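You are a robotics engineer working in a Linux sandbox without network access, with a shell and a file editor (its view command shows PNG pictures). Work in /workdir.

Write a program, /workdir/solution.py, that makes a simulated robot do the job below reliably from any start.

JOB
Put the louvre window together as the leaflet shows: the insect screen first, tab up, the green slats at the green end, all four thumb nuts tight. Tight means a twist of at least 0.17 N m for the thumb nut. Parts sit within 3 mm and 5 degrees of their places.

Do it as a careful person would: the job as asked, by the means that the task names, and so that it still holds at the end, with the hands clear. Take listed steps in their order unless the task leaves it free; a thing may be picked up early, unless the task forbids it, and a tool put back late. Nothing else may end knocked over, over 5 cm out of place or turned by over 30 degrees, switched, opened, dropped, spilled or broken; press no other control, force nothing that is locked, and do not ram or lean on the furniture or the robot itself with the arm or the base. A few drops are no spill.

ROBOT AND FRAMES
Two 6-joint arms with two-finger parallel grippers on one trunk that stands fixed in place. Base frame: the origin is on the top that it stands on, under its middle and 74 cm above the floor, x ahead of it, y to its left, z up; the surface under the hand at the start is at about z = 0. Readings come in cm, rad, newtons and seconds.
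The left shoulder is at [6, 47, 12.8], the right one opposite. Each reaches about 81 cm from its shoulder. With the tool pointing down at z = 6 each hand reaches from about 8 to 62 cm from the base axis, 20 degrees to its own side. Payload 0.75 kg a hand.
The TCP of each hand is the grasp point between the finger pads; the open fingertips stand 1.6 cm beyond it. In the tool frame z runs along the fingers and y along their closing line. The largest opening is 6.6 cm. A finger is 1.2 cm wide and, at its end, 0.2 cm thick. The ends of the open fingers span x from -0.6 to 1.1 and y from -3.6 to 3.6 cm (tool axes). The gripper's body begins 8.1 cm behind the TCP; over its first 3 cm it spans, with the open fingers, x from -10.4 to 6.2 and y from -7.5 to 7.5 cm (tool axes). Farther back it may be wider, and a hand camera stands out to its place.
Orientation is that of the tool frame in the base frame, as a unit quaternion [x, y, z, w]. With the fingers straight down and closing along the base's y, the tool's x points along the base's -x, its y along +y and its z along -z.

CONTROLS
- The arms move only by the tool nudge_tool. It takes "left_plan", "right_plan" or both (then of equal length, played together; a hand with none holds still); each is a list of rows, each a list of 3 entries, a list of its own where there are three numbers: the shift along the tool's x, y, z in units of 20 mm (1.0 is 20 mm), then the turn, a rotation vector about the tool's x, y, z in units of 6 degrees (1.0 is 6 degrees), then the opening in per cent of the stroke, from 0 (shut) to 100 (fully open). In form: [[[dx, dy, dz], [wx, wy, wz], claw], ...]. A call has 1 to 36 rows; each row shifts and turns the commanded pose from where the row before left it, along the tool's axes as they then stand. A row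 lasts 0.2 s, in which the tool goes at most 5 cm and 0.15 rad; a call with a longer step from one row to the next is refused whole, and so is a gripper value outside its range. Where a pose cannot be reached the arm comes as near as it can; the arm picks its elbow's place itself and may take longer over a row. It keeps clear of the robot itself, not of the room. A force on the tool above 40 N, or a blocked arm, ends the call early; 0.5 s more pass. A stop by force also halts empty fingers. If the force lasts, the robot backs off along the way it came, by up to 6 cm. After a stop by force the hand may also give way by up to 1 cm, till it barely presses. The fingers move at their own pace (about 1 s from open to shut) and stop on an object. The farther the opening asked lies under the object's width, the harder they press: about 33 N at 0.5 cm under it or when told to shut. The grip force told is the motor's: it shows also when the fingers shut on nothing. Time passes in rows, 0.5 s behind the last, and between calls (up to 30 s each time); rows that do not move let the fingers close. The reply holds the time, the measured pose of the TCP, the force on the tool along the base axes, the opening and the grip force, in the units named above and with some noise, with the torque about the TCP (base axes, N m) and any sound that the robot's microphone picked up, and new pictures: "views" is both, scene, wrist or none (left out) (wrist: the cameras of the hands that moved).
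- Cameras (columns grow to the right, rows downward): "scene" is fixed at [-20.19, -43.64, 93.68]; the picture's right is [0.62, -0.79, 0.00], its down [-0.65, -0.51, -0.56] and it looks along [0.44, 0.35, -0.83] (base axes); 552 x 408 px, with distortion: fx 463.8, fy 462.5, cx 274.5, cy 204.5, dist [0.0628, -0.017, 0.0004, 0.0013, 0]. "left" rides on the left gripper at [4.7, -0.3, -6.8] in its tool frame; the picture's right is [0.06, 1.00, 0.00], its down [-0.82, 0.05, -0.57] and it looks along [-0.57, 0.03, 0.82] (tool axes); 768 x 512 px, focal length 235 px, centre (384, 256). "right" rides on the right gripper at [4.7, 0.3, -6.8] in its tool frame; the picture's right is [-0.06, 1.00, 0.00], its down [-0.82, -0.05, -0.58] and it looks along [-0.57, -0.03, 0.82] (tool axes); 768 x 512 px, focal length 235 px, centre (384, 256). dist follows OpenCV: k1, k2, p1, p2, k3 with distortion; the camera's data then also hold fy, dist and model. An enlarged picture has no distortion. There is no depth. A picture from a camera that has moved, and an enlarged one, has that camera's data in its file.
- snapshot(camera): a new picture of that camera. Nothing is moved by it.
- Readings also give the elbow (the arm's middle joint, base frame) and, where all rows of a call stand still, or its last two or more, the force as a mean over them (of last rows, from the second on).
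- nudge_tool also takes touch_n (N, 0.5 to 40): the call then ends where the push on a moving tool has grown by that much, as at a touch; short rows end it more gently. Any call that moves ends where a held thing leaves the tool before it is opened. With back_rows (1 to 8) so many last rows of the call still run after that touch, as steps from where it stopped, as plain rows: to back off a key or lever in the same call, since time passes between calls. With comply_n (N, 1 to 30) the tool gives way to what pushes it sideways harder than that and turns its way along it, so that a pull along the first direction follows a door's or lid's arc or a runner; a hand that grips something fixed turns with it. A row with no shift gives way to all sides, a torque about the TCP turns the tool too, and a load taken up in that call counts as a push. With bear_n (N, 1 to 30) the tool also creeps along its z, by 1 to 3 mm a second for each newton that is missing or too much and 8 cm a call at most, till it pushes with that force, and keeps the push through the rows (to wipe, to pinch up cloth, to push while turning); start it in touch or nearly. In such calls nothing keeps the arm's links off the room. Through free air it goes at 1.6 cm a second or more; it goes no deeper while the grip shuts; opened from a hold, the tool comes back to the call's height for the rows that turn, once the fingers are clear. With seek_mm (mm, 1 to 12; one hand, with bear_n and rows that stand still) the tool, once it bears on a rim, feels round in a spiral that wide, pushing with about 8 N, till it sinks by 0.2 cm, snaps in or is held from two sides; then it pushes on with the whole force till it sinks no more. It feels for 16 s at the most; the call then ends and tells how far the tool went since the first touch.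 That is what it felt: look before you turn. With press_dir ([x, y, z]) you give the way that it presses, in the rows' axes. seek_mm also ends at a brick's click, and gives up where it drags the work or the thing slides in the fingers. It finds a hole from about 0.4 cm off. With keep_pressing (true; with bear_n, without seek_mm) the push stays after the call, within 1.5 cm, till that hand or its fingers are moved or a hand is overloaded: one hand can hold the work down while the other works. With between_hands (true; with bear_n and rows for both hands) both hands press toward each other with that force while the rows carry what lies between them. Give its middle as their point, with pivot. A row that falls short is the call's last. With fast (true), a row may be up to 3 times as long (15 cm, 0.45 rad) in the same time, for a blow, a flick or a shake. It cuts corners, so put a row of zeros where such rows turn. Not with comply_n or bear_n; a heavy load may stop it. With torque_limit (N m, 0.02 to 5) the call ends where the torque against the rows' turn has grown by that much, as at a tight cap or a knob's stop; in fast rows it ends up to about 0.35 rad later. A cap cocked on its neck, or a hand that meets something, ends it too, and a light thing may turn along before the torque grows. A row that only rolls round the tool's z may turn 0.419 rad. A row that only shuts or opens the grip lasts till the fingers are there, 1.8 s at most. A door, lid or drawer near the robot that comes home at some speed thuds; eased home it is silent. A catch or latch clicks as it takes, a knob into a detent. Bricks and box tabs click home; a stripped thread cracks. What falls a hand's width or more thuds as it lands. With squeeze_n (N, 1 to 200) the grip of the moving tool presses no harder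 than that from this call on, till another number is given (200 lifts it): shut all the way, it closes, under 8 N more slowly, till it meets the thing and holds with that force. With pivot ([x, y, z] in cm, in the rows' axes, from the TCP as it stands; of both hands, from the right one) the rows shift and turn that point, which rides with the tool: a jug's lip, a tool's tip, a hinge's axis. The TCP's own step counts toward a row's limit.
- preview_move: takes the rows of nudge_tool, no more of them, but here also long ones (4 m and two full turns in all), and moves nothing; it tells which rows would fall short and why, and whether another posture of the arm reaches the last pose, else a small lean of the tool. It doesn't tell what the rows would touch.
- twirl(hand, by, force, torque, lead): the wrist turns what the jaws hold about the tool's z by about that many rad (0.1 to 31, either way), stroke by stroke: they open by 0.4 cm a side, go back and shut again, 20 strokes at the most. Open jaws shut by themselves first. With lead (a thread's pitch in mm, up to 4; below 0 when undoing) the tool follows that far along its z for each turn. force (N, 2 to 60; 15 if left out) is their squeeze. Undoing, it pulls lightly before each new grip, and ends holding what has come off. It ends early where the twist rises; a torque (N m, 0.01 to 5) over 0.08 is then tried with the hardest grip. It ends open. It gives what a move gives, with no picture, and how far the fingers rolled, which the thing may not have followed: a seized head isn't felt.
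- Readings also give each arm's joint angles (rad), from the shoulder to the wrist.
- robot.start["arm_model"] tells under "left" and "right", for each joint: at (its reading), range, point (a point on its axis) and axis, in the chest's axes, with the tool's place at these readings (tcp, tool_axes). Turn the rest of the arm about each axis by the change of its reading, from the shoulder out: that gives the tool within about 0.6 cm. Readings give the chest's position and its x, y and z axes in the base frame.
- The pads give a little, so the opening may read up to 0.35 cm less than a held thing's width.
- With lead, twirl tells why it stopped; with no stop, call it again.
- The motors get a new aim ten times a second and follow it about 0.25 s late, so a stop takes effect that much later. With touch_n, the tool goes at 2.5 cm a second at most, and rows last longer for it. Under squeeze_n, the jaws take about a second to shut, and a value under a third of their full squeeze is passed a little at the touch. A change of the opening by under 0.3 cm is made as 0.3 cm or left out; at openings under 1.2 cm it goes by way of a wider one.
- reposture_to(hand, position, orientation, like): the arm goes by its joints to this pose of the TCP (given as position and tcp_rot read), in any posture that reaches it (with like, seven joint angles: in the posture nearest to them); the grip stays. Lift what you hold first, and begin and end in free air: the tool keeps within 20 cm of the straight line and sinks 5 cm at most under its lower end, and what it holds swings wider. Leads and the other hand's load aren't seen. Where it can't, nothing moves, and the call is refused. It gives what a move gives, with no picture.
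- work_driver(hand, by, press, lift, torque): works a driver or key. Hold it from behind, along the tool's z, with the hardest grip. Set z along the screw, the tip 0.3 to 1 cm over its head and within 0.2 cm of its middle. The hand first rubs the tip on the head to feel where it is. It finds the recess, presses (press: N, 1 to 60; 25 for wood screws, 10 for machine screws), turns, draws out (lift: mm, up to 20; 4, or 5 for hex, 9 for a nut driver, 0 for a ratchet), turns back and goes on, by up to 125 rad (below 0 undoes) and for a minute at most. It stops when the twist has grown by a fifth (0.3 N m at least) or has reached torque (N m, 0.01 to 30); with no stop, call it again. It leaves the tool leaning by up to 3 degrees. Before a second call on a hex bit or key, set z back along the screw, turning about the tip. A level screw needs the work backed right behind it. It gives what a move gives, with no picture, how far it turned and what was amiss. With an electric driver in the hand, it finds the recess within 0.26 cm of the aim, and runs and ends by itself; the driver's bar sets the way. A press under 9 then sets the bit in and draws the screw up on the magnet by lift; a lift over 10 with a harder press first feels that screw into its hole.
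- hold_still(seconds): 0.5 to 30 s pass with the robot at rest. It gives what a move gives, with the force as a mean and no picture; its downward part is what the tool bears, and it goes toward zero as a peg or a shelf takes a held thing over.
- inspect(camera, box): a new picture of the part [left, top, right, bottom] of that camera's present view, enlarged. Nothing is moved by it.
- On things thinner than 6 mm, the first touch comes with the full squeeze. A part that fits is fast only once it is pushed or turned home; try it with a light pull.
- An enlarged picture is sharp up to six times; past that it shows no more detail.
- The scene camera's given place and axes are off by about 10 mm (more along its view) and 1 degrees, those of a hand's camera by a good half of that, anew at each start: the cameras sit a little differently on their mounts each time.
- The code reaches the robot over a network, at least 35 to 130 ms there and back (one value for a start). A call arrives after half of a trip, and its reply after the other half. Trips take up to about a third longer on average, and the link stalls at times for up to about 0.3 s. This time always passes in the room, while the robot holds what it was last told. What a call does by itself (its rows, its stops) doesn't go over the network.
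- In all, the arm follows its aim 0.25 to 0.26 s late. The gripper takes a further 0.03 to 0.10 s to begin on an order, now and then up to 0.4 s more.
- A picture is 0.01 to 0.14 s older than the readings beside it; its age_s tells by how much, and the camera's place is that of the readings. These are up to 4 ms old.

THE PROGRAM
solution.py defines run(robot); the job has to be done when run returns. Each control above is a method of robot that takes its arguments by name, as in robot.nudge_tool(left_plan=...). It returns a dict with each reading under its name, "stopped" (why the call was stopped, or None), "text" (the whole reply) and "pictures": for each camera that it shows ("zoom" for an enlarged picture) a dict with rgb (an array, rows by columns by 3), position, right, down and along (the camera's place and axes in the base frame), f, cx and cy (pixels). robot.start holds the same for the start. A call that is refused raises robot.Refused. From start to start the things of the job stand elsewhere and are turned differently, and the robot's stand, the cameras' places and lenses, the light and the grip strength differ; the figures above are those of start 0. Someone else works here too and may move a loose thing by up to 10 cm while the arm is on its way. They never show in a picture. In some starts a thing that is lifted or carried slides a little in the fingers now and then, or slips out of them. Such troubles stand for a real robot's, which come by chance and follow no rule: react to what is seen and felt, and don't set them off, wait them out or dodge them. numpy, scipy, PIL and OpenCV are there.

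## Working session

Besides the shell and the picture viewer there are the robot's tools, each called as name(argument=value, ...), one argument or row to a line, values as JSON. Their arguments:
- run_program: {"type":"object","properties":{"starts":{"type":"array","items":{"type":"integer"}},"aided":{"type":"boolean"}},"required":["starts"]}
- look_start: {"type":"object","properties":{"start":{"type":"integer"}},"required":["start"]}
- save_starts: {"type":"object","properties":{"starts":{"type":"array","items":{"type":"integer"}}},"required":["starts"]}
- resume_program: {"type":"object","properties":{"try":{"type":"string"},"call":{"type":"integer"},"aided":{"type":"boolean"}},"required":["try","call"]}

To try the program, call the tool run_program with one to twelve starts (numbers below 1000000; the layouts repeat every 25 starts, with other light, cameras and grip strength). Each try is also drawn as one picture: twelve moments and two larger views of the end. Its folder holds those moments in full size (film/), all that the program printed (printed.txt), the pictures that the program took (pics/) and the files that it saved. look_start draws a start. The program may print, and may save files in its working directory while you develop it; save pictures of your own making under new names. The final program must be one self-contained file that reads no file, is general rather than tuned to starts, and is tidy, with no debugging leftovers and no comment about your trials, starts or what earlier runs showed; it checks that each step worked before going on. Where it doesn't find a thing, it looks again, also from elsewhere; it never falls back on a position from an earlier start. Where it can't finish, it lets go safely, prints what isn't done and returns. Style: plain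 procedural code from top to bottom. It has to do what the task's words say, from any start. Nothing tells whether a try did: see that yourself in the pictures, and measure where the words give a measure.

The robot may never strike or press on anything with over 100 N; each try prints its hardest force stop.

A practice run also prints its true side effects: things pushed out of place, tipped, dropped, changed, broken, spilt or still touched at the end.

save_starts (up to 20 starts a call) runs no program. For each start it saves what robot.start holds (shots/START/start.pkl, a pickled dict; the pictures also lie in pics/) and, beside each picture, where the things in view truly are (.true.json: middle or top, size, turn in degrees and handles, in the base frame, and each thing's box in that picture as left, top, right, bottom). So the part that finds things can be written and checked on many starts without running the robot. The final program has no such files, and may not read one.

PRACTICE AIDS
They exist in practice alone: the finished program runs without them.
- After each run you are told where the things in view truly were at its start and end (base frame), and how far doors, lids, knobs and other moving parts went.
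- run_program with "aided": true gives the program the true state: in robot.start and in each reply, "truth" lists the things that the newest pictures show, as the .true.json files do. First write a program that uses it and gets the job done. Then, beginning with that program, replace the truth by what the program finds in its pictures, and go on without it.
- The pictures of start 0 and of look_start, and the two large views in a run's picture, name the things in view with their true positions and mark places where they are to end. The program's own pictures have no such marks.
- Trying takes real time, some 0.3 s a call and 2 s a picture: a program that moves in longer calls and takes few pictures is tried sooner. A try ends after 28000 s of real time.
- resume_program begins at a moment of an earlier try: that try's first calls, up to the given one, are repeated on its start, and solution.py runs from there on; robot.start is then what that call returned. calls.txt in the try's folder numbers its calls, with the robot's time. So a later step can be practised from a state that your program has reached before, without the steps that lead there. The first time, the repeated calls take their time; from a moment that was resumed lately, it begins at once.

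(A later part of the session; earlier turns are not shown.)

```bash
cd /workdir && cat src/c_vision.py
```

```text
# ---------------------------------------------------------------- pictures

def project(view, points):
    """Pixel places and depths of points of the base frame."""
    local = apply(inv(view["T"]), points)
    depth = np.maximum(local[..., 2], 1e-3)
    return local[..., :2] / depth[..., None] * view["f"] + view["centre"], local[..., 2]


def finger_pieces(tool, width):
    return [apply(tool, (np.array(piece) + EY * width / 2) * (1, side, 1))
            for piece in FINGER_PIECES for side in (1, -1)]


def cover(view, pieces, margin):
    """Mask of the pixels that these convex pieces hide."""
    mask = np.zeros(view["image"].shape[:2], np.uint8)
    for piece in pieces:
        pixels, depth = project(view, piece)
        if (depth > 0.5).sum() > 2:
            hull = cv2.convexHull(np.clip(pixels[depth > 0.5], -9000, 9000).astype(np.int32))
            cv2.fillConvexPoly(mask, hull, 1)
            cv2.polylines(mask, [hull], True, 1, 2 * margin + 1)
    return mask.astype(bool)


def hidden(eye, points, things):
    """Which points have a box of one of these things between them and the eye."""
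    out = np.zeros(len(points), bool)
    for thing in things:
        into = inv(thing["T"])
        start, ray = apply(into, eye), (points - eye) @ into[:3, :3].T
        ray = np.where(np.abs(ray) < 1e-9, 1e-9, ray)
        for low, high in thing["shape"]["boxes"]:
            a, b = (low + 0.04 - start) / ray, (high - 0.04 - start) / ray
            enter, leave = np.minimum(a, b).max(1), np.maximum(a, b).min(1)
            out |= (enter < leave) & (enter < 1) & (leave > 0)
    return out


def visible_edges(view, thing, things):
    """Place, pixel, pixel normal (toward the high side) and colour mix of each edge sample in sight."""
    rows, R, eye = thing["shape"]["edges"], thing["T"][:3, :3], view["T"][:3, 3]
    places = apply(thing["T"], rows[:, :3])
    sight = unit(eye - places)
    front = [np.sum(rows[:, k:k + 3] @ R.T * sight, 1) > 0 for k in (6, 9)]
    pixels, depth = project(view, places)
    height, width = view["mask"].shape
    keep = np.where(rows[:, 16] > 0, front[0] ^ front[1], front[0] | front[1]) & (depth > 1)
    keep &= (pixels > 3).all(1) & (pixels < (width - 4, height - 4)).all(1)
    keep &= np.linalg.norm(np.cross(rows[:, 3:6] @ R.T, sight), axis=1) > 0.2
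    keep[keep] = ~view["mask"][pixels[keep, 1].astype(int), pixels[keep, 0].astype(int)]
    keep[keep] = ~hidden(eye, places[keep], things)
    rows, places, pixels = rows[keep], places[keep], pixels[keep]
    along = unit(project(view, places + 0.01 * rows[:, 3:6] @ R.T)[0] - pixels)
    normals = along[:, ::-1] * (1, -1)
    inward = project(view, places + 0.01 * rows[:, 12:15] @ R.T)[0] - pixels
    normals *= np.where(np.sum(inward * normals, 1) < 0, -1, 1)[:, None]
    return places, pixels, normals, rows[:, 15].astype(int)


def edge_candidates(view, pixels, normals, mixes, reach):
    """Offsets (pixels) and strengths (0 to 1) of the best colour steps across each sample."""
    steps = np.arange(-reach - 2, reach + 3)
    line_up = pixels[:, None] + steps[:, None] * normals[:, None]
    profile = 0
    for aside in (-1.5, 0, 1.5):
        grid = (line_up + aside * (normals[:, None, ::-1] * (1, -1))).astype(np.float32)
        profile = profile + cv2.remap(view["image"], grid, None, cv2.INTER_CUBIC, borderMode=cv2.BORDER_REPLICATE) / 3
    blocked = cv2.remap(view["mask"].view(np.uint8), line_up.astype(np.float32), None, cv2.INTER_NEAREST, borderValue=1)
    slope = profile[:, 2:] - profile[:, :-2]
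    step = np.where(mixes[:, None] == ANY, np.linalg.norm(slope, axis=2) * 0.58,
                    np.einsum("nkc,nc->nk", slope, MIXES[mixes]))
    before, here, after = step[:, :-2], step[:, 1:-1], step[:, 2:]
    contrast = np.maximum(here, 0) / (profile[:, 2:-2].mean(2) + 30)
    strength = np.where((here >= before) & (here > after) & (blocked[:, 2:-2] == 0),
                        contrast ** 2 / (contrast ** 2 + 0.1 ** 2), 0)
    offset = steps[2:-2] + 0.5 * (after - before) / np.maximum(2 * here - before - after, 1e-6)
    best = np.argsort(-strength, axis=1)[:, :2 + reach // 5]
    return np.clip(np.take_along_axis(offset, best, 1), -99, 99), np.take_along_axis(strength, best, 1)


def freedom(movers, about, shift, tilt):
    """Lets the movers go together, by about so much along and round the axes of the pose `about`."""
    spread = np.concatenate([np.broadcast_to(shift, 3), np.broadcast_to(tilt, 3)])
    basis = np.kron(np.eye(2), about[:3, :3]) * spread
    return {"movers": movers, "origin": about[:3, 3].copy(), "basis": basis[:, spread > 0]}


def linearise(views, sought, things, freedoms, reach):
    """For all samples: how each freedom moves them across their edge, their candidates, and whose they are."""
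    blocks = []
    for v, view in enumerate(views):
        axes, eye = view["T"][:3, :3], view["T"][:3, 3]
        for t, thing in enumerate(sought):
            places, pixels, normals, mixes = visible_edges(view, thing, things)
            if not len(places):
                continue
            depth = (places - eye) @ axes[:, 2]
            tip = -np.sum(normals * (pixels - view["centre"]), 1)
            pull = np.column_stack([normals * view["f"], tip]) @ axes.T / depth[:, None]
            columns = []
            for free in freedoms:
                sign = sum((mover is thing) - (mover is view) for mover in free["movers"])
                columns.append(sign * np.hstack([pull, np.cross(places - free["origin"], pull)]) @ free["basis"])
            offsets, strengths = edge_candidates(view, pixels, normals, mixes, reach)
            blocks.append((np.hstack(columns), offsets, strengths, np.full(len(places), t), np.full(len(places), v)))
    return [np.concatenate(part) for part in zip(*blocks)]


def climb(rates, offsets, strengths, guesses, done, widths):
    """Moves each guess uphill while the catch round the edges narrows; gives guesses, scores and matches."""
    for width in widths:
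        for _ in range(3):
            miss = offsets - (guesses @ rates.T)[:, :, None]
            match = strengths * np.exp(-0.5 * (miss / width) ** 2)
            weight = match / np.maximum(match.sum(2, keepdims=True), 1.0) / max(width, 1.2) ** 2
            normal = (rates.T * weight.sum(2)[:, None]) @ rates + np.eye(len(done))
            force = (weight * miss).sum(2) @ rates - guesses - done
            guesses = guesses + np.linalg.solve(normal, force[..., None])[..., 0]
    match = match.max(2)
    return guesses, match.sum(1) - 2 * ((guesses + done) ** 2).sum(1), match


def fit(views, sought, freedoms, others=(), reach=12):
    """Moves cameras and things within their freedoms till the edges of the sought things lie on those in the
    pictures. Gives, for each sought thing, the share of its edge samples that match and their number."""
    things = list(sought) + list(others)
    done = np.zeros(sum(free["basis"].shape[1] for free in freedoms))
    rounds = [(reach, 24), (max(reach // 2, 4), 12), (4, 1), (3, 1)]
    for span, tries in rounds if reach > 4 else rounds[2:]:
        samples = linearise(views, sought, things, freedoms, span)
        if not samples:
            return [(0.0, 0)] * len(sought)
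        rates, offsets, strengths, owner, _ = samples
        guesses = np.zeros((tries, len(done)))
        if tries > 1:
            cloud = np.random.default_rng(span).normal(size=(600, len(done)))
            cloud *= min(1.0, 0.4 * span / (np.sqrt(np.mean((cloud @ rates.T) ** 2)) + 1e-9))
            few = slice(None, None, max(1, len(rates) // 250))
            miss = offsets[few] - (cloud @ rates[few].T)[:, :, None]
            worth = (strengths[few] * np.exp(-0.5 * (miss / (span / 6)) ** 2)).max(2).sum(1)
            guesses[1:] = cloud[np.argsort(-worth)[:tries - 1]]
        widths = np.geomspace(span / 4, 1.0, 4) if tries > 1 else (1.0, 0.7)
        guesses, scores, match = climb(rates, offsets, strengths, guesses, done, widths)
        step, match = guesses[scores.argmax()], match[scores.argmax()]
        done += step
        for free in freedoms:
            twist, step = free["basis"] @ step[:free["basis"].shape[1]], step[free["basis"].shape[1]:]
            R = turn(twist[3:])
            motion = pose(free["origin"] + twist[:3] - R @ free["origin"], R)
            for mover in free["movers"]:
                mover["T"] = motion @ mover["T"]
    return [(match[owner == t].sum() / max((owner == t).sum(), 1), int((owner == t).sum())) for t in range(len(sought))]


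def search(view, thing, centre, radius, yaws, count, slack=1):
    """Likely poses of a level thing round a centre, from its top edges in the picture redrawn as a plan."""
    cell, rows, z = 0.25, thing["shape"]["edges"], thing["T"][2, 3]
    top = rows[np.abs(rows[:, 5]) < 0.1, 2]
    top = top.max() if thing["kind"] != "screen" else SCREEN_H
    rows = rows[(np.abs(rows[:, 2] - top) < 0.02) & (np.abs(rows[:, 5]) < 0.1)]
    rows = rows[::max(1, len(rows) // 70)]
    rim, size = int(np.linalg.norm(rows[:, :2], axis=1).max() / cell) + 2, 2 * int(radius / cell) + 1
    axis = (np.arange(size + 2 * rim) - rim - size // 2) * cell
    ground = np.stack(np.broadcast_arrays(centre[0] + axis, centre[1] + axis[:, None], z + top), 2)
    pixels, depth = project(view, ground)
    pixels = np.clip(pixels, -9, 9000).astype(np.float32)
    plan = cv2.remap(cv2.GaussianBlur(view["image"], (0, 0), 1.0), pixels, None, cv2.INTER_LINEAR)
    unseen = cv2.remap(view["mask"].view(np.uint8), pixels, None, cv2.INTER_NEAREST, borderValue=1) | (depth < 1)
    unseen = cv2.dilate(unseen, np.ones((3, 3))) > 0
    level = cv2.blur(plan.mean(2), (3, 3))[..., None] + 30
    slopes = [cv2.Sobel(plan, -1, *order) / 4 / level for order in ((1, 0), (0, 1))]
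    steps, found = {}, []
    for yaw in yaws:
        R = turn(EZ * yaw)
        across = np.cross(EZ, rows[:, 3:6])
        across = across * np.sign(np.sum(across * rows[:, 12:15], 1))[:, None] @ R.T
        ways = np.rint(np.arctan2(across[:, 1], across[:, 0]) / np.pi * 8).astype(int) % 16
        score = 0
        for (x, y, _), way, mix in zip(np.rint(rows[:, :3] @ R.T / cell).astype(int) + rim, ways, rows[:, 15]):
            if (way, mix) not in steps:
                c, s = np.cos(way * np.pi / 8), np.sin(way * np.pi / 8)
                along, aside = c * slopes[0] + s * slopes[1], c * slopes[1] - s * slopes[0]
                along, aside = [np.linalg.norm(slope, axis=2) * 0.58 if mix == ANY else slope @ MIXES[int(mix)]
                                for slope in (along, aside)]
                step = np.where(unseen, 0, np.maximum(along - 1.5 * np.abs(aside), 0)).astype(np.float32) ** 2
                step = cv2.dilate(step / (step + 0.15 ** 2), np.ones((2 * slack + 1, 2 * slack + 1)))
                steps[way, mix] = np.where(unseen, np.float32(0.3), step)
            score = score + steps[way, mix][y:y + size, x:x + size]
        score = cv2.GaussianBlur(score / len(rows), (0, 0), slack)
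        peaks = np.argwhere((score == cv2.dilate(score, np.ones((7, 7)))) & (score > 0.36))
        found += [(score[y, x], flat(centre[0] + axis[x + rim], centre[1] + axis[y + rim], yaw, z)) for y, x in peaks]
    best = []
    for _, T in sorted(found, key=lambda item: -item[0])[:600]:
        if len(best) < count and all(np.abs(apply(T, rows[::9, :3]) - apply(other, rows[::9, :3])).max() > 1.5
                                     and (thing["kind"] != "nut" or gap(T, other)[0] > 1.5) for other in best):
            best.append(T)
    return best
```

```bash
cd /workdir && cat src/d_arms.py src/e_seeing.py devkit.py x1.py
```

```text
# ---------------------------------------------------------------- arms

JOINTS = [0, 1, 3, 4, 5, 6]
DOWN = np.diag([-1.0, 1.0, -1.0])
TIPS, STROKE = 1.6, 6.6                         # fingertips beyond the TCP, largest opening
STRAIGHTEST_ELBOW = 0.45


def new_arm(robot, name):
    model, start = robot.start["arm_model"][name], robot.start
    arm = {key: np.array(model[key], float)[JOINTS] for key in ("at", "point", "axis", "range")}
    arm["axis"] = unit(arm["axis"])
    arm["range"][2, 0] = STRAIGHTEST_ELBOW
    arm.update(robot=robot, name=name, side=1 if name == "left" else -1, held=None, opening=100.0,
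               chest=pose(start["chest position"]), errors=np.zeros(9), learnt=np.zeros((2, 6)),
               home=pose(model["tcp"], Rotation.from_matrix(np.array(model["tool_axes"]).T).as_matrix()))
    take_reading(arm, start)
    arm["aim"], arm["command"] = arm["q"], forward(arm, arm["q"])[0]
    arm["shoulder"] = apply(arm["chest"], arm["point"][1])
    return arm


def forward(arm, q):
    """The tool pose that these joint angles read as, and its Jacobian."""
    T, axes, points = arm["chest"], [], []
    for axis, point, angle in zip(arm["axis"], arm["point"], q - arm["at"]):
        axes.append(T[:3, :3] @ axis)
        points.append(apply(T, point))
        R = turn(axis * angle)
        T = T @ pose(point - R @ point, R)
    T = T @ arm["home"]
    return T, np.hstack([np.cross(axes, T[:3, 3] - points), axes]).T


def twist(A, B):
    """The shift and turn, in base axes, that lead from pose A to pose B."""
    return np.concatenate([B[:3, 3] - A[:3, 3], rotvec(B[:3, :3] @ A[:3, :3].T)])


def solve(arm, T, q):
    for _ in range(40):
        now, J = forward(arm, q)
        miss = twist(now, T)
        if np.abs(miss).max() < 2e-4:
            return q
        step = np.linalg.lstsq(J, miss, rcond=None)[0]
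        q = q + step / max(1, np.abs(step).max() / 0.3)
    return None


def true_pose(arm, q, errors=None):
    """Where the tool really is; the errors are six joint offsets and a shift of the arm's foot."""
    errors = arm["errors"] if errors is None else errors
    return shifted(forward(arm, q + errors[:6])[0], errors[6:9])


def joints_for(arm, T, near=None):
    """The joint readings at which the tool is really at T, or None if that is out of reach."""
    offsets = arm["errors"][:6]
    q = solve(arm, shifted(T, -arm["errors"][6:]), (arm["q"] if near is None else near) + offsets)
    if q is not None and (q - offsets > arm["range"][:, 0]).all() and (q - offsets < arm["range"][:, 1] - 0.03).all():
        return q - offsets
    return None


def take_reading(arm, reply):
    name = arm["name"]
    angles = np.array(reply[name + "_joint angles"])[JOINTS]
    q = solve(arm, pose(reply[name + "_position"], Rotation.from_quat(reply[name + "_tcp_rot"]).as_matrix()), angles)
    arm["q"] = angles if q is None or np.abs(q - angles).max() > 0.01 else q
    arm["tool"], arm["width"] = true_pose(arm, arm["q"]), reply[name + "_width"]
    if arm["held"]:
        arm["held"]["T"] = arm["tool"] @ arm["grip"]


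def lag(arm, q, way):
    """How far each joint comes to rest from its aim, going up (way 1) or down (way -1)."""
    radius = np.linalg.norm(forward(arm, q)[1][:3, 0])
    rising = np.array([-5, 0, -3, -4, -5, -6]) / 1000 + arm["learnt"][0]
    falling = np.array([5, 0.92 * radius, 14, 4, 6, 6]) / 1000 + arm["learnt"][1]
    return np.where(way > 0, rising, falling)


def rows_to(arm, T):
    start, (distance, angle) = arm["command"], gap(arm["command"], T)
    count, rows = max(1, int(np.ceil(max(distance / 4.5, angle / 0.14)))), []
    for k in range(1, count + 1):
        there = between(start, T, k / count)
        step, arm["command"] = inv(arm["command"]) @ there, there
        rows.append([(step[:3, 3] / 2).tolist(), (rotvec(step[:3, :3]) / DEG / 6).tolist(), arm["opening"]])
    return rows


def still_rows(arm, count):
    return [[[0, 0, 0], [0, 0, 0], arm["opening"]]] * count


def note_reply(arm, reply, lost=False):
    """Takes the readings over; after a stop the command is where the tool is."""
    take_reading(arm, reply)
    take_reading(arm["other"], reply)
    if lost or reply["stopped"]:
        arm["aim"], arm["command"] = arm["q"], forward(arm, arm["q"])[0]
        arm["astray"] = True
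        if reply["stopped"]: dev_log("STOP", arm["name"], reply["stopped"]) #DEV
    dev_reply(arm, reply) #DEV
    return reply


def send(arm, rows, **options):
    for first in range(0, len(rows), 36):
        plan = {arm["name"] + "_plan": rows[first:first + 36]}
        reply = note_reply(arm, arm["robot"].nudge_tool(**plan, **options), "bear_n" in options)
        if reply["stopped"]:
            break
    return reply


def follow(arm, path, free=True, rest=0, **options):
    """Takes the tool through these true poses, one a row, with each joint led by its friction lag."""
    q = stuck = arm["q"]
    aim = np.clip(arm["aim"], q - lag(arm, q, -1), q - lag(arm, q, 1))
    way, run, aims = np.zeros(6), np.zeros(6), []
    for goal in path:
        q = joints_for(arm, goal, q)
        if q is None:
            raise RuntimeError(f"the {arm['name']} hand cannot reach {goal[:3, 3].round(1)}")
        onward = np.sign(q - stuck) == way
        moving = onward | (np.abs(q - stuck) > 0.0012)
        run = np.where(moving & ~onward, 0, run) + moving * np.abs(q - stuck)
        way = np.where(moving, np.sign(q - stuck), way)
        aim, stuck = np.where(moving, q - lag(arm, q, way), aim), np.where(moving, q, stuck)
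        aims.append(aim)
    arm["aim"] = aim
    rows = [row for aim in aims for row in rows_to(arm, forward(arm, aim)[0])]
    reply = send(arm, rows + still_rows(arm, rest), **options)
    if free and not reply["stopped"]:
        miss = np.where(run > 0.006, np.clip(arm["q"] - stuck, -0.015, 0.015), 0)
        arm["learnt"] = np.clip(arm["learnt"] + miss * np.where([way > 0, way < 0], 0.5, 0.25), -0.025, 0.025)
    return reply


def straight(A, B, step=2.0):
    """Poses along a straight line, eased at both ends."""
    distance, angle = gap(A, B)
    count = int(np.ceil(max(distance / step, angle / min(0.09, step / 15)))) + 1
    shares = np.arange(1, count + 1) / count
    return [between(A, B, share - 0.1 * np.sin(2 * np.pi * share)) for share in shares]


def move(arm, *goals, step=2.0, **options):
    starts = [arm["tool"], *goals]
    return follow(arm, [T for A, B in zip(starts, goals) for T in straight(A, B, step)], **options)


def resync(arm):
    """Gives the arm an absolute aim where it is, as the relative rows drift; for free air only."""
    arm["aim"] = arm["q"] - (lag(arm, arm["q"], 1) + lag(arm, arm["q"], -1)) / 2
    arm["command"] = T = forward(arm, arm["aim"])[0]
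    note_reply(arm, arm["robot"].reposture_to(hand=arm["name"], position=T[:3, 3].tolist(),
                                              orientation=Rotation.from_matrix(T[:3, :3]).as_quat().tolist(),
                                              like=np.insert(arm["aim"], 2, 0).tolist()))
    arm["astray"] = False
    arm["learnt"] = arm["learnt"] - 0.5 * arm["learnt"].mean(0)


def upright(x, y, z, yaw, lean=0.0):
    """A tool pose whose camera looks along `yaw`, with the fingers leaning that way from straight down."""
    return pose((x, y, z), turn(EZ * yaw) @ turn(-EY * lean) @ DOWN)


def in_reach(arm, T):
    """This pose, leant away from the shoulder and drawn in as far as the arm needs to get there."""
    out = unit((T[:3, 3] - arm["shoulder"]) * (1, 1, 0))
    for k in range(30):
        R = turn(np.cross(out, EZ) * min(k, 12) * 2.5 * DEG) @ T[:3, :3]
        leant = pose(T[:3, 3] - out * max(k - 12, 0), R)
        if np.linalg.norm(leant[:3, 3] - 20 * R[:, 2] - arm["shoulder"]) < 59.0:
            break
    return leant


def travel(arm, goal, height=15.0):
    """Goes up to a safe height, over and down to the goal; the wrist turns the way its range allows."""
    start = arm["tool"]
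    top = max(height, goal[2, 3])
    raised = shifted(start, EZ * max(top - start[2, 3], 0) * (start[2, 3] < height))
    over = shifted(goal, EZ * (top - goal[2, 3]))
    path = [in_reach(arm, T) for T in straight(start, raised)] if start[2, 3] < height - 0.5 else []
    first, last = joints_for(arm, in_reach(arm, raised)), posture(arm, in_reach(arm, over))
    if first is None or last is None:
        raise RuntimeError(f"the {arm['name']} hand has no way to {goal[:3, 3].round(1)}")
    count = max(len(straight(raised, over)), int(np.abs(last - first).max() / 0.09))
    for share in np.arange(1, count + 1) / count:
        share -= 0.1 * np.sin(2 * np.pi * share)
        R = true_pose(arm, first + (last - first) * share)[:3, :3]
        path.append(in_reach(arm, pose(clear_of_foot(arm, between(raised, over, share)[:3, 3], goal, start), R)))
    if top - goal[2, 3] > 0.1:
        path += [in_reach(arm, T) for T in straight(over, goal)[:-1]] + [goal]
    return follow(arm, path)


def clear_of_foot(arm, point, *ends):
    """Pushes a point of a path out to where the hand passes well clear of the arm's own foot."""
    least = min([22.0] + [np.linalg.norm((T[:3, 3] - arm["shoulder"])[:2]) for T in ends])
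    out = (point - arm["shoulder"]) * (1, 1, 0)
    return point + unit(out) * max(least - np.linalg.norm(out), 0)


def posture(arm, T):
    """Joint angles for a pose with the elbow up, or None if that is out of reach."""
    out, sense = T[:3, 3] - 20 * T[:3, 2] - arm["shoulder"], arm["axis"][0, 2]
    bearing, yaw = np.arctan2(out[1], out[0]), np.arctan2(-T[1, 0] - T[0, 1], T[1, 1] - T[0, 0])
    return joints_for(arm, T, np.array([sense * bearing, 0.1, 1.5, 0, 1.4, sense * wrap(bearing - yaw)]))


def set_grip(arm, width, **options):
    """Opens or shuts the fingers to this width."""
    arm["opening"] = float(np.clip(width / STROKE * 100, 0, 100))
    return send(arm, still_rows(arm, 2), **options)


# ---------------------------------------------------------------- looking with the hand cameras

def picture_view(picture):
    R = Rotation.from_matrix(np.array([picture["right"], picture["down"], picture["along"]]).T).as_matrix()
    image = cv2.GaussianBlur(np.asarray(picture["rgb"], np.float32), (0, 0), 0.6)
    return {"T": pose(picture["position"], R), "f": picture["f"], "image": image,
            "centre": np.array([picture["cx"], picture["cy"]]) - 0.5, "mask": np.zeros(image.shape[:2], bool)}


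def look(*arms):
    """One view from each of these hands, with the pixels that the robot hides masked."""
    reply = arms[0]["robot"].nudge_tool(**{arm["name"] + "_plan": still_rows(arm, 1) for arm in arms}, views="wrist")
    note_reply(arms[0], reply)
    views = []
    for arm in arms:
        view, other = picture_view(reply["pictures"][arm["name"]]), arm["other"]
        view.update(T=arm["tool"] @ arm["mount"], tool=arm["tool"], q=arm["q"], width=arm["width"])
        body = apply(other["tool"], [(x, y, z) for x, y in oblong(7.5, 5.5, -1.5) for z in (-8.1, -20)])
        view["mask"] = (cover(view, finger_pieces(arm["tool"], arm["width"]), 5)
                        | cover(view, finger_pieces(other["tool"], other["width"]) + [body], 3))
        views.append(view)
    return views


def find_mount(arm, views):
    """Places the camera on its hand by the outline of the fingers in these pictures."""
    fingers, best = {"T": np.eye(4), "shape": finger_shape(views[0]["width"])}, (0.0, arm["mount"])
    for depth in (0, -1, 1):
        T = arm["mount"] @ pose(EZ * depth)
        trial = [dict(view, T=T, mask=np.zeros_like(view["mask"])) for view in views]
        fit(trial, [fingers], [freedom(trial, T, 0.6, 0)], reach=50)
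        share = fit(trial, [fingers], [freedom(trial, trial[0]["T"], 0.2, 0.5 * DEG)], reach=8)[0][0]
        best = max(best, (share, trial[0]["T"]), key=lambda item: item[0])
    dev_log("mount", arm["name"], best[0], best[1][:3, 3]) #DEV
    arm["mount"] = best[1]


def viewpoint(target, yaw, dip, distance):
    """The tool pose from which the camera sees the target just below the fingertips."""
    T = upright(0, 0, 0, yaw, np.pi / 2 - dip - 20 * DEG)
    sight = turn(EZ * yaw) @ (np.cos(dip), 0, -np.sin(dip))
    return shifted(T, target - distance * sight - apply(T, (4.7, 0, -6.8)))


def level_freedom(things, shift, spin):
    return freedom(things, things[0]["T"], (shift, shift, 0), (0, 0, spin))


def merit(result):
    """One figure for a fit: matched edge samples, less the share that any pose would match."""
    return (result[0] - 0.45) * result[1] ** 0.75


def best_fit(view, thing, guesses, others=(), play=(0.15, 0.3 * DEG), reach=12):
    """Tries the thing at each guess; gives the best result, with the poses of the thing and of the camera."""
    best = ((0.0, 0), thing["T"], view["T"])
    for guess in guesses:
        eye, trial = dict(view), dict(thing, T=guess)
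        spin = 0 if thing["kind"] == "nut" else 3 * DEG
        freedoms = [level_freedom([trial], 0.6, spin), freedom([eye], view["tool"], *play)]
        result = fit([eye], [trial], freedoms, others, reach)[0]
        if result[1] and (not best[0][1] or merit(result) > merit(best[0])):
            best = (result, trial["T"], eye["T"])
    return best


def frame_in_view(view, frame, known, play):
    """The fit of the frame in one view, tried end for end and a groove's pitch to either side."""
    reach = 24 if play[0] > 0.3 else 12
    best = best_fit(view, frame, [frame["T"]] if known else [], (), play, reach)
    if best[0][0] < 0.62:
        centre = frame["T"][:2, 3]
        guesses = search(view, frame, centre, 22, np.arange(-90, 90, 4) * DEG, 4, 2)
        best = best_fit(view, frame, guesses + [T @ flat(0, 0, np.pi) for T in guesses], (), play, reach)
    turns = [best[1] @ flat(k * GROOVE_PITCH, 0, end) for k in (0, 1, -1) for end in (0, np.pi)]
    return best_fit(dict(view, T=best[2]), frame, turns, (), play, 6)


def fit_errors(arms, sightings, frame):
    """Solves for the arms' joint offsets, the tilt of their cameras and the frame's place, from sightings of
    the frame: (arm, joint angles, camera pose relative to the frame)."""
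    def mount(arm, tilt):
        return pose(EZ * TIPS, turn(tilt)) @ pose(-EZ * TIPS) @ arm["mount"]

    def misses(x):
        out = [x[:24] / np.tile([2 * DEG] * 6 + [0.1] * 3 + [0.4 * DEG] * 3, 2)]
        for arm, q, camera in sightings:
            own = x[:12] if arm is arms[0] else x[12:24]
            seen = flat(*x[24:]) @ camera @ inv(mount(arm, own[9:]))
            out.append(twist(true_pose(arm, q, own[:9]), seen) / ([0.1] * 3 + [0.25 * DEG] * 3))
        return np.concatenate(out)

    x = np.concatenate([np.zeros(24), frame["T"][:2, 3], [yaw_of(frame["T"])]])
    x = least_squares(misses, x, loss="soft_l1", f_scale=2, x_scale="jac").x
    frame["T"] = flat(*x[24:])
    for arm, own in zip(arms, (x[:12], x[12:24])):
        arm["errors"], arm["tilted mount"] = own[:9], mount(arm, own[9:])
        arm["tool"] = true_pose(arm, arm["q"])
    return np.abs(misses(x)[24:]).reshape(-1, 6).max(1)


def park(arm):
    travel(arm, upright(24, 36 * arm["side"], 22, 0), 20)


def calibrate(arms, frame):
    """Finds the frame, and from views of it in several postures learns how each arm errs."""
    sightings = []
    for arm in arms[::-1]:
        park(arm["other"])
        inward, seen, views = -arm["side"], 0, []
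        for yaw, dip, distance in ((0, 70, 31), (90, 60, 30), (45, 45, 38), (90, 40, 42), (0, 55, 27), (125, 60, 30),
                                   (60, 70, 34), (20, 50, 36)):
            if seen == 6:
                break
            goal = viewpoint(frame["T"][:3, 3] + EZ * 5, inward * yaw * DEG, dip * DEG, distance)
            travel(arm, in_reach(arm, goal), 18)
            view = look(arm)[0]
            views.append(view)
            play = (0.2, 0.8 * DEG) if seen > 1 else (0.6, 2.5 * DEG)
            result, place, camera = frame_in_view(view, frame, bool(sightings), play)
            dev_log("frame seen", arm["name"], result, place[:2, 3], yaw_of(place) / DEG) #DEV
            dev_draw([dict(view, T=camera)], [dict(frame, T=place)]) #DEV
            if result[0] < 0.55 or result[1] < 200:
                continue
            if not sightings:
                frame["T"] = place
            sightings.append((arm, view["q"], inv(place) @ camera))
            seen += 1
            fit_errors(arms, sightings, frame)
        if seen < 3:
            raise RuntimeError("the frame was not found")
        find_mount(arm, views[:4])
    worst = fit_errors(arms, sightings, frame)
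    dev_log("calibrated", worst, [(arm["errors"][:6] / DEG, arm["errors"][6:]) for arm in arms], frame["T"][:2, 3], yaw_of(frame["T"]) / DEG) #DEV
    for arm in arms:
        arm["mount"] = arm["tilted mount"]


def wake(robot):
    """The two arms, with their cameras placed by the fingers in the first pictures."""
    arms = [new_arm(robot, name) for name in ("left", "right")]
    for arm, other in zip(arms, arms[::-1]):
        view = dict(picture_view(robot.start["pictures"][arm["name"]]), width=arm["width"])
        arm["other"], arm["mount"] = other, inv(arm["tool"]) @ view["T"]
        find_mount(arm, [view])
    for arm in arms:
        resync(arm)
    return arms
import pickle,time,os,json,sys
np.set_printoptions(precision=2,suppress=True,linewidth=250)
DEV=dict(n=0,time=0,calls=0,truth=None,pics=0)
def _fmt(x):
    if isinstance(x,(float,np.floating)): return f'{x:.2f}'
    if isinstance(x,np.ndarray): return '['+' '.join(_fmt(v) for v in x)+']'
    if isinstance(x,(list,tuple)): return '('+' '.join(_fmt(v) for v in x)+')'
    return str(x)
def dev_log(*a):
    with open('log.txt','a') as f: f.write(f"{DEV['calls']:4d} {DEV['time']:6.1f} "+' '.join(_fmt(x) for x in a)+'\n')
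def dev_reply(arm,reply):
    DEV['time']=reply.get('time',0);DEV['calls']+=1;DEV['reply']=reply
    if reply.get('truth'): DEV['truth']=reply['truth']
    with open('replies.txt','a') as f: f.write(f"--- {DEV['calls']} {arm['name']} "+' | '.join(l for l in reply['text'].split('\n') if not l.startswith((arm['other']['name']+'_',arm['other']['name']+' joints','chest')))+'\n')
def dev_draw(views,sought,others=(),tag=''):
    os.makedirs('o',exist_ok=True);ims=[]
    for view in views:
        im=(255*(view['image'].clip(0,255)/255)**0.75).astype(np.uint8)[:,:,::-1].copy()
        im[view['mask']]=im[view['mask']]//4*3+np.array([30,0,0],np.uint8)
        for t in sought:
            P,px,n,m=visible_edges(view,t,list(sought)+list(others))
            if not len(P): continue
            o,s=edge_candidates(view,px,n,m,3);mt=(s*np.exp(-.5*(o/0.8)**2)).max(1)
            for p,k in zip(px,mt): cv2.circle(im,tuple((p*16).astype(int)),12,(0,255,0) if k>.4 else (0,0,255),-1,cv2.LINE_AA,4)
        ims.append(im[::-1,::-1])
    DEV['n']+=1
    cv2.imwrite(f"o/{DEV['calls']:04d}_{DEV['n']%10}{tag}.jpg",np.hstack(ims),[1,92])
def dev_save(name,cell):
    arms=cell['arms'];robot=arms[0]['robot']
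    for a in arms: a['robot']=None
    pickle.dump((cell,DEV['calls']),open(f'state_{name}.pkl','wb'))
    for a in arms: a['robot']=robot
    dev_log('SAVED',name)
def dev_load(path,robot):
    cell,DEV['calls']=pickle.load(open(path,'rb'))
    for a in cell['arms']: a['robot']=robot
    return cell
def run(robot):
    arms=wake(robot)
    frame=dict(kind='frame',T=flat(31,-5,0),shape=frame_shape())
    calibrate(arms,frame)
    dev_save('cal',dict(arms=arms,frame=frame))
    print(open('log.txt').read())
```

View /workdir/start0/pics/000_scene.png

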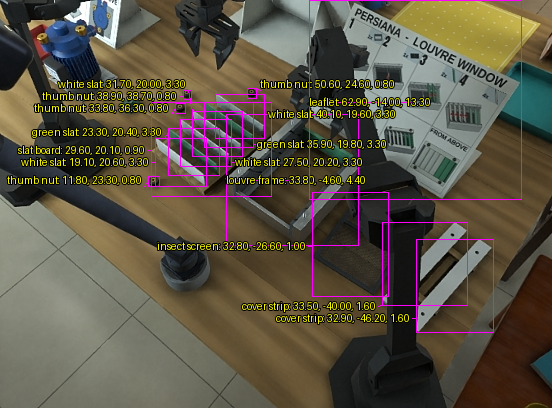

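```bash
cd /workdir && cat dv.py mont.py && ls runs runs/014_start0 runs/014_start0/o && cat runs/014_start0/log.txt && cat shots/0/pics/000_scene.true.json | head -c 3500
```

```text
import pickle,glob,json,time,os
for _f in ['a_base','b_shapes','c_vision']: exec(open(f'/workdir/src/{_f}.py').read())
from mont import mont
np.set_printoptions(precision=2,suppress=True,linewidth=200)
def rpose(r,h): return pose(r[h+'_position'],Rotation.from_quat(r[h+'_tcp_rot']).as_matrix())
def mkview(pic):
    R=Rotation.from_matrix(np.array([pic['right'],pic['down'],pic['along']]).T).as_matrix()
    im=cv2.GaussianBlur(np.asarray(pic['rgb']).astype(np.float32),(0,0),0.6)
    return dict(T=pose(pic['position'],R),f=pic['f'],centre=np.array([pic['cx'],pic['cy']])-.5,image=im,mask=np.zeros(im.shape[:2],bool))
def draw(view,sought,others=(),scale=1.0,rot=True):
    im=(255*(view['image'].clip(0,255)/255)**0.7).astype(np.uint8)[:,:,::-1].copy()
    im[view['mask']]=im[view['mask']]//2+np.array([40,0,0],np.uint8)
    im=cv2.resize(im,None,fx=scale,fy=scale,interpolation=cv2.INTER_CUBIC)
    for t in sought:
        P,px,n,m=visible_edges(view,t,list(sought)+list(others))
        if not len(P): continue
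        o,s=edge_candidates(view,px,n,m,3);mt=(s*np.exp(-.5*(o/0.8)**2)).max(1)
        for p,k in zip(px,mt):
            cv2.circle(im,tuple((((p+.5)*scale-.5)*16).astype(int)),int(14),(0,255,0) if k>.4 else (0,0,255),-1,cv2.LINE_AA,4)
    return im[::-1,::-1].copy() if rot else im
def calib(s,h):
    tool=rpose(s,h);best=None
    th=dict(T=tool,shape=finger_shape(s[h+'_width']))
    for dz in (-1,0,1):
        v=mkview(s['pictures'][h]);T0=v['T'].copy();v['T']=v['T']@pose((0,0,dz))
        q=fit([v],[th],[freedom([v],v['T'],(.6,.6,.6),0)],reach=50)
        q=fit([v],[th],[freedom([v],v['T'],.2,.6*DEG)],reach=8)
        if best is None or q[0][0]>best[0]: best=(q[0][0],v)
    return inv(T0)@best[1]['T']
def truth(k):
    out={}
    for f in glob.glob(f'/workdir/shots/{k}/pics/*.true.json'):
        d=json.load(open(f)); d=d if isinstance(d,list) else d['things']
        for t in d: out[(t['name'],tuple(t['centre']))]=t
    return list(out.values())
SH=dict(frame=frame_shape(),screen=screen_shape(),green=slat_shape(GREEN),white=slat_shape(BRIGHT),strip=strip_shape(),nut=nut_shape())
def true_things(ts):
    out=[]
    for t in ts:
        c=t['centre'];y=t['yaw']*DEG;n=t['name']
        if n=='louvre frame': out.append(dict(kind='frame',T=flat(c[0],c[1],y+np.pi/2)))
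        if n=='insect screen': out.append(dict(kind='screen',T=flat(c[0],c[1],y+np.pi/2,t['foot_top_z'][0])))
        if n.endswith(' slat'): out.append(dict(kind=n.split()[0],T=flat(c[0],c[1],y,c[2])))
        if n=='cover strip': out.append(dict(kind='strip',T=flat(c[0],c[1],y+np.pi/2,c[2])))
        if n=='thumb nut': out.append(dict(kind='nut',T=flat(c[0],c[1],y,t['foot_top_z'][0])))
        if n=='slat board': out.append(dict(kind='board',T=flat(c[0],c[1],y),shape=dict(edges=None,boxes=np.array([[(-9.7,-12.2,0),(9.7,12.2,1.8)]]))))
    for t in out:
        if 'shape' not in t: t['shape']=SH[t['kind']]
    return out
import sys,cv2,numpy as np
# usage: mont.py out cols scale [rot] files...
def mont(files,out,cols=2,scale=1.0,rot=False,label=True):
    ims=[]
    for f in files:
        im=cv2.imread(f) if isinstance(f,str) else f
        if rot: im=im[::-1,::-1].copy()
        im=cv2.resize(im,None,fx=scale,fy=scale,interpolation=cv2.INTER_AREA if scale<1 else cv2.INTER_CUBIC)
        if label and isinstance(f,str): cv2.putText(im,'/'.join(f.split('/')[-3:]).replace('pics/',''),(4,14),0,0.45,(0,255,255),1)
        ims.append(im)
    h=max(i.shape[0] for i in ims);w=max(i.shape[1] for i in ims)
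    rows=(len(ims)+cols-1)//cols
    M=np.zeros((rows*h,cols*w,3),np.uint8)
    for k,i in enumerate(ims): M[k//cols*h:k//cols*h+i.shape[0],k%cols*w:k%cols*w+i.shape[1]]=i
    cv2.imwrite(out,M)
if __name__=='__main__':
    a=sys.argv[1:]
    rot=a[3]=='rot'
    mont(a[4:] if rot else a[3:],a[0],int(a[1]),float(a[2]),rot)
runs:
002_start1
004_start0
005_start0
006_start0
008_start0
009_start0
010_start0
010_start1
011_start1
012_start1
013_start1
014_start0

runs/014_start0:
calls.txt
film
film.png
log.txt
o
pics
printed.txt
replies.txt
solution.py
state_cal.pkl

runs/014_start0/o:
0005_1.jpg
0007_2.jpg
0009_3.jpg
0011_4.jpg
0013_5.jpg
0015_6.jpg
0018_7.jpg
0020_8.jpg
0022_9.jpg
0024_0.jpg
0026_1.jpg
0028_2.jpg
   0    0.0 mount left 0.77 [5.04 -0.69 -7.29]
   0    0.0 mount right 0.50 [4.80 0.14 -7.39]
   5    7.7 frame seen right (0.78 729) [33.46 -4.42] 1.51
   7   14.7 frame seen right (0.82 570) [33.43 -4.49] 0.95
   9   19.5 frame seen right (0.82 605) [33.68 -4.56] -0.23
  11   25.5 frame seen right (0.75 654) [33.78 -4.54] -0.25
  13   33.5 frame seen right (0.78 701) [33.92 -4.69] -0.49
  15   41.7 frame seen right (0.82 577) [33.74 -4.59] -0.52
  15   41.7 mount right 0.50 [4.80 0.16 -7.38]
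  18   55.1 frame seen left (0.78 653) [33.43 -5.18] -0.29
  20   61.5 frame seen left (0.78 561) [33.27 -4.29] 0.27
  22   66.6 frame seen left (0.79 629) [33.37 -4.25] 0.34
  24   73.0 frame seen left (0.70 619) [33.18 -4.28] 0.33
  26   81.2 frame seen left (0.77 703) [33.41 -4.27] 0.38
  28   89.9 frame seen left (0.74 601) [33.14 -4.37] 0.30
  28   89.9 mount left 0.51 [5.03 -0.70 -7.32]
  28   89.9 calibrated [1.41 0.70 1.05 1.87 1.35 1.11 0.51 0.84 1.20 0.54 0.98 1.37] (([-0.80 0.18 0.10 0.07 3.45 1.06] [0.00 0.05 0.06]) ([0.64 -0.11 -0.21 -0.48 -0.09 1.34] [-0.00 -0.05 0.03])) [33.31 -4.33] 0.36
  28   89.9 SAVED cal
{"time_s": 0.0, "things": [{"name": "louvre frame", "centre": [33.8, -4.6, 4.4], "size": [22.0, 26.6, 8.8], "yaw": -90.0, "tilt": 0, "foot_top_z": [0.0, 8.8], "box": [226, 114, 358, 245]}, {"name": "insect screen", "centre": [32.8, -26.6, 1.0], "size": [15.7, 24.7, 1.9], "yaw": -87.0, "tilt": 0, "foot_top_z": [0.0, 1.9], "box": [312, 192, 388, 296]}, {"name": "white slat", "centre": [19.1, 20.6, 3.3], "size": [17.4, 0.3, 5.6], "yaw": -93.0, "tilt": 0, "foot_top_z": [0.5, 6.1], "box": [155, 138, 206, 186]}, {"name": "white slat", "centre": [27.5, 20.2, 3.3], "size": [17.4, 0.3, 5.6], "yaw": -93.0, "tilt": 0, "foot_top_z": [0.5, 6.1], "box": [180, 119, 231, 166]}, {"name": "white slat", "centre": [31.7, 20.0, 3.3], "size": [17.4, 0.3, 5.6], "yaw": -93.0, "tilt": 0, "foot_top_z": [0.5, 6.1], "box": [192, 111, 242, 156]}, {"name": "white slat", "centre": [40.1, 19.6, 3.3], "size": [17.4, 0.3, 5.6], "yaw": -93.0, "tilt": 0, "foot_top_z": [0.5, 6.1], "box": [215, 94, 264, 138]}, {"name": "green slat", "centre": [23.3, 20.4, 3.3], "size": [17.4, 0.3, 5.6], "yaw": -93.0, "tilt": 0, "foot_top_z": [0.5, 6.1], "box": [168, 128, 219, 175]}, {"name": "green slat",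 "centre": [35.9, 19.8, 3.3], "size": [17.4, 0.3, 5.6], "yaw": -93.0, "tilt": 0, "foot_top_z": [0.5, 6.1], "box": [204, 102, 253, 147]}, {"name": "cover strip", "centre": [33.5, -40.0, 1.6], "size": [3.1, 26.6, 0.8], "yaw": -96.0, "tilt": 0, "foot_top_z": [1.2, 2.0], "box": [382, 222, 467, 305]}, {"name": "cover strip", "centre": [32.9, -46.2, 1.6], "size": [3.1, 26.6, 0.8], "yaw": -96.0, "tilt": 0, "foot_top_z": [1.2, 2.0], "box": [416, 239, 493, 332]}, {"name": "thumb nut", "centre": [11.8, 23.3, 0.8], "size": [2.5, 2.5, 1.6], "yaw": -134.0, "tilt": 0, "foot_top_z": [0.0, 1.6], "box": [148, 176, 159, 186]}, {"name": "thumb nut", "centre": [38.9, 38.7, 0.8], "size": [2.5, 2.5, 1.6], "yaw": -74.0, "tilt": 0, "foot_top_z": [0.0, 1.6], "box": [183, 90, 191, 99]}, {"name": "thumb nut", "centre": [33.8, 36.3, 0.8], "size": [2.5, 2.5, 1.6], "yaw": -80.0, "tilt": 0, "foot_top_z": [0.0, 1.6], "box": [175, 103, 185, 113]}, {"name": "thumb nut", "centre": [50.6, 24.6, 0.8], "size": [2.5, 2.5, 1.6], "yaw": -155.0, "tilt": 0, "foot_top_z": [0.0, 1.6], "box": [247, 88, 256, 98]}, {"name": "slat board", "centre": [29.6, 20.1, 0.9], "size": [19.4, 24.4, 1.8], "yaw": -93.0, "tilt": 0, "foot_top_z": [0.0, 1.8], "box": [151, 102, 271, 196]}, {"name": "leaflet", "centre": [62.9, -14.0, 13.3], "size": [42.0, 19.3, 26.5], "yaw": -93.0, "tilt": 0, "foot_top_z": [0.0, 26.5], "box": [309, 0, 521, 199]}]}
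```

```bash
cd /workdir && python3 mont.py v/m.png 2 0.9 runs/014_start0/o/0005_1.jpg runs/014_start0/o/0011_4.jpg runs/014_start0/o/0018_7.jpg runs/014_start0/o/0026_1.jpg; cat runs/014_start0/calls.txt | head -40; cat t_search.py
```

```text
1 1.4 s reposture_to
2 2.2 s reposture_to
3 4.9 s nudge_tool
4 6.9 s nudge_tool
5 7.7 s nudge_tool
6 13.9 s nudge_tool
7 14.7 s nudge_tool
8 18.7 s nudge_tool
9 19.5 s nudge_tool
10 24.7 s nudge_tool
11 25.5 s nudge_tool
12 32.7 s nudge_tool
13 33.5 s nudge_tool
14 40.9 s nudge_tool
15 41.7 s nudge_tool
16 49.3 s nudge_tool
17 54.3 s nudge_tool
18 55.1 s nudge_tool
19 60.7 s nudge_tool
20 61.5 s nudge_tool
21 65.8 s nudge_tool
22 66.6 s nudge_tool
23 72.2 s nudge_tool
24 73.0 s nudge_tool
25 80.4 s nudge_tool
26 81.2 s nudge_tool
27 89.1 s nudge_tool
28 89.9 s nudge_tool
from dv import *
import sys
kind=sys.argv[1];h=sys.argv[2]
ims=[]
for k in [0,1,2,3,4,5,6,7,8,9,10,11,12,13,14,16,20,24]:
    s=pickle.load(open(f'shots/{k}/start.pkl','rb'));tt=true_things(truth(k))
    tool=rpose(s,h);v=mkview(s['pictures'][h]);v['T']=v['T']@calib(s,h);v['mask']=cover(v,finger_pieces(tool,6.6),5)
    me=[t for t in tt if t['kind']==kind];z=me[0]['T'][2,3]
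    th=dict(kind=kind,T=flat(0,0,0,z),shape=SH[kind]);t0=time.time()
    c={'frame':(32,-5),'screen':(33,-28),'strip':(36,-45),'nut':(35,30)}.get(kind,(32,18))
    C=search(v,th,c,20,[0] if kind=='nut' else np.arange(-90,90,4)*DEG,6,2 if kind in('frame','screen') else 1);t1=time.time();o=[];best=None
    for T in C:
        for fl in ((0,np.pi) if kind=='frame' else (0,)):
            th['T']=T@flat(0,0,fl);w=dict(v)
            q=fit([w],[th],[freedom([th],th['T'],(.6,.6,0),(0,0,3*DEG)),freedom([w],tool,.5,2*DEG)],reach=16)[0]
            d=min(me,key=lambda t:gap(t['T'],th['T'])[0]);e=inv(d['T'])@th['T']
            o.append((round(float(q[0]),2),q[1],round(float(np.linalg.norm(e[:2,3])),1),round(yaw_of(e)/DEG)))
            if best is None or q[0]>best[0]: best=(q[0],w,th['T'])
    print(k,sorted(o)[::-1][:6])
    if best: th['T']=best[2];ims.append(draw(best[1],[th]))
mont(ims,'v/a.png',5,.5)
```

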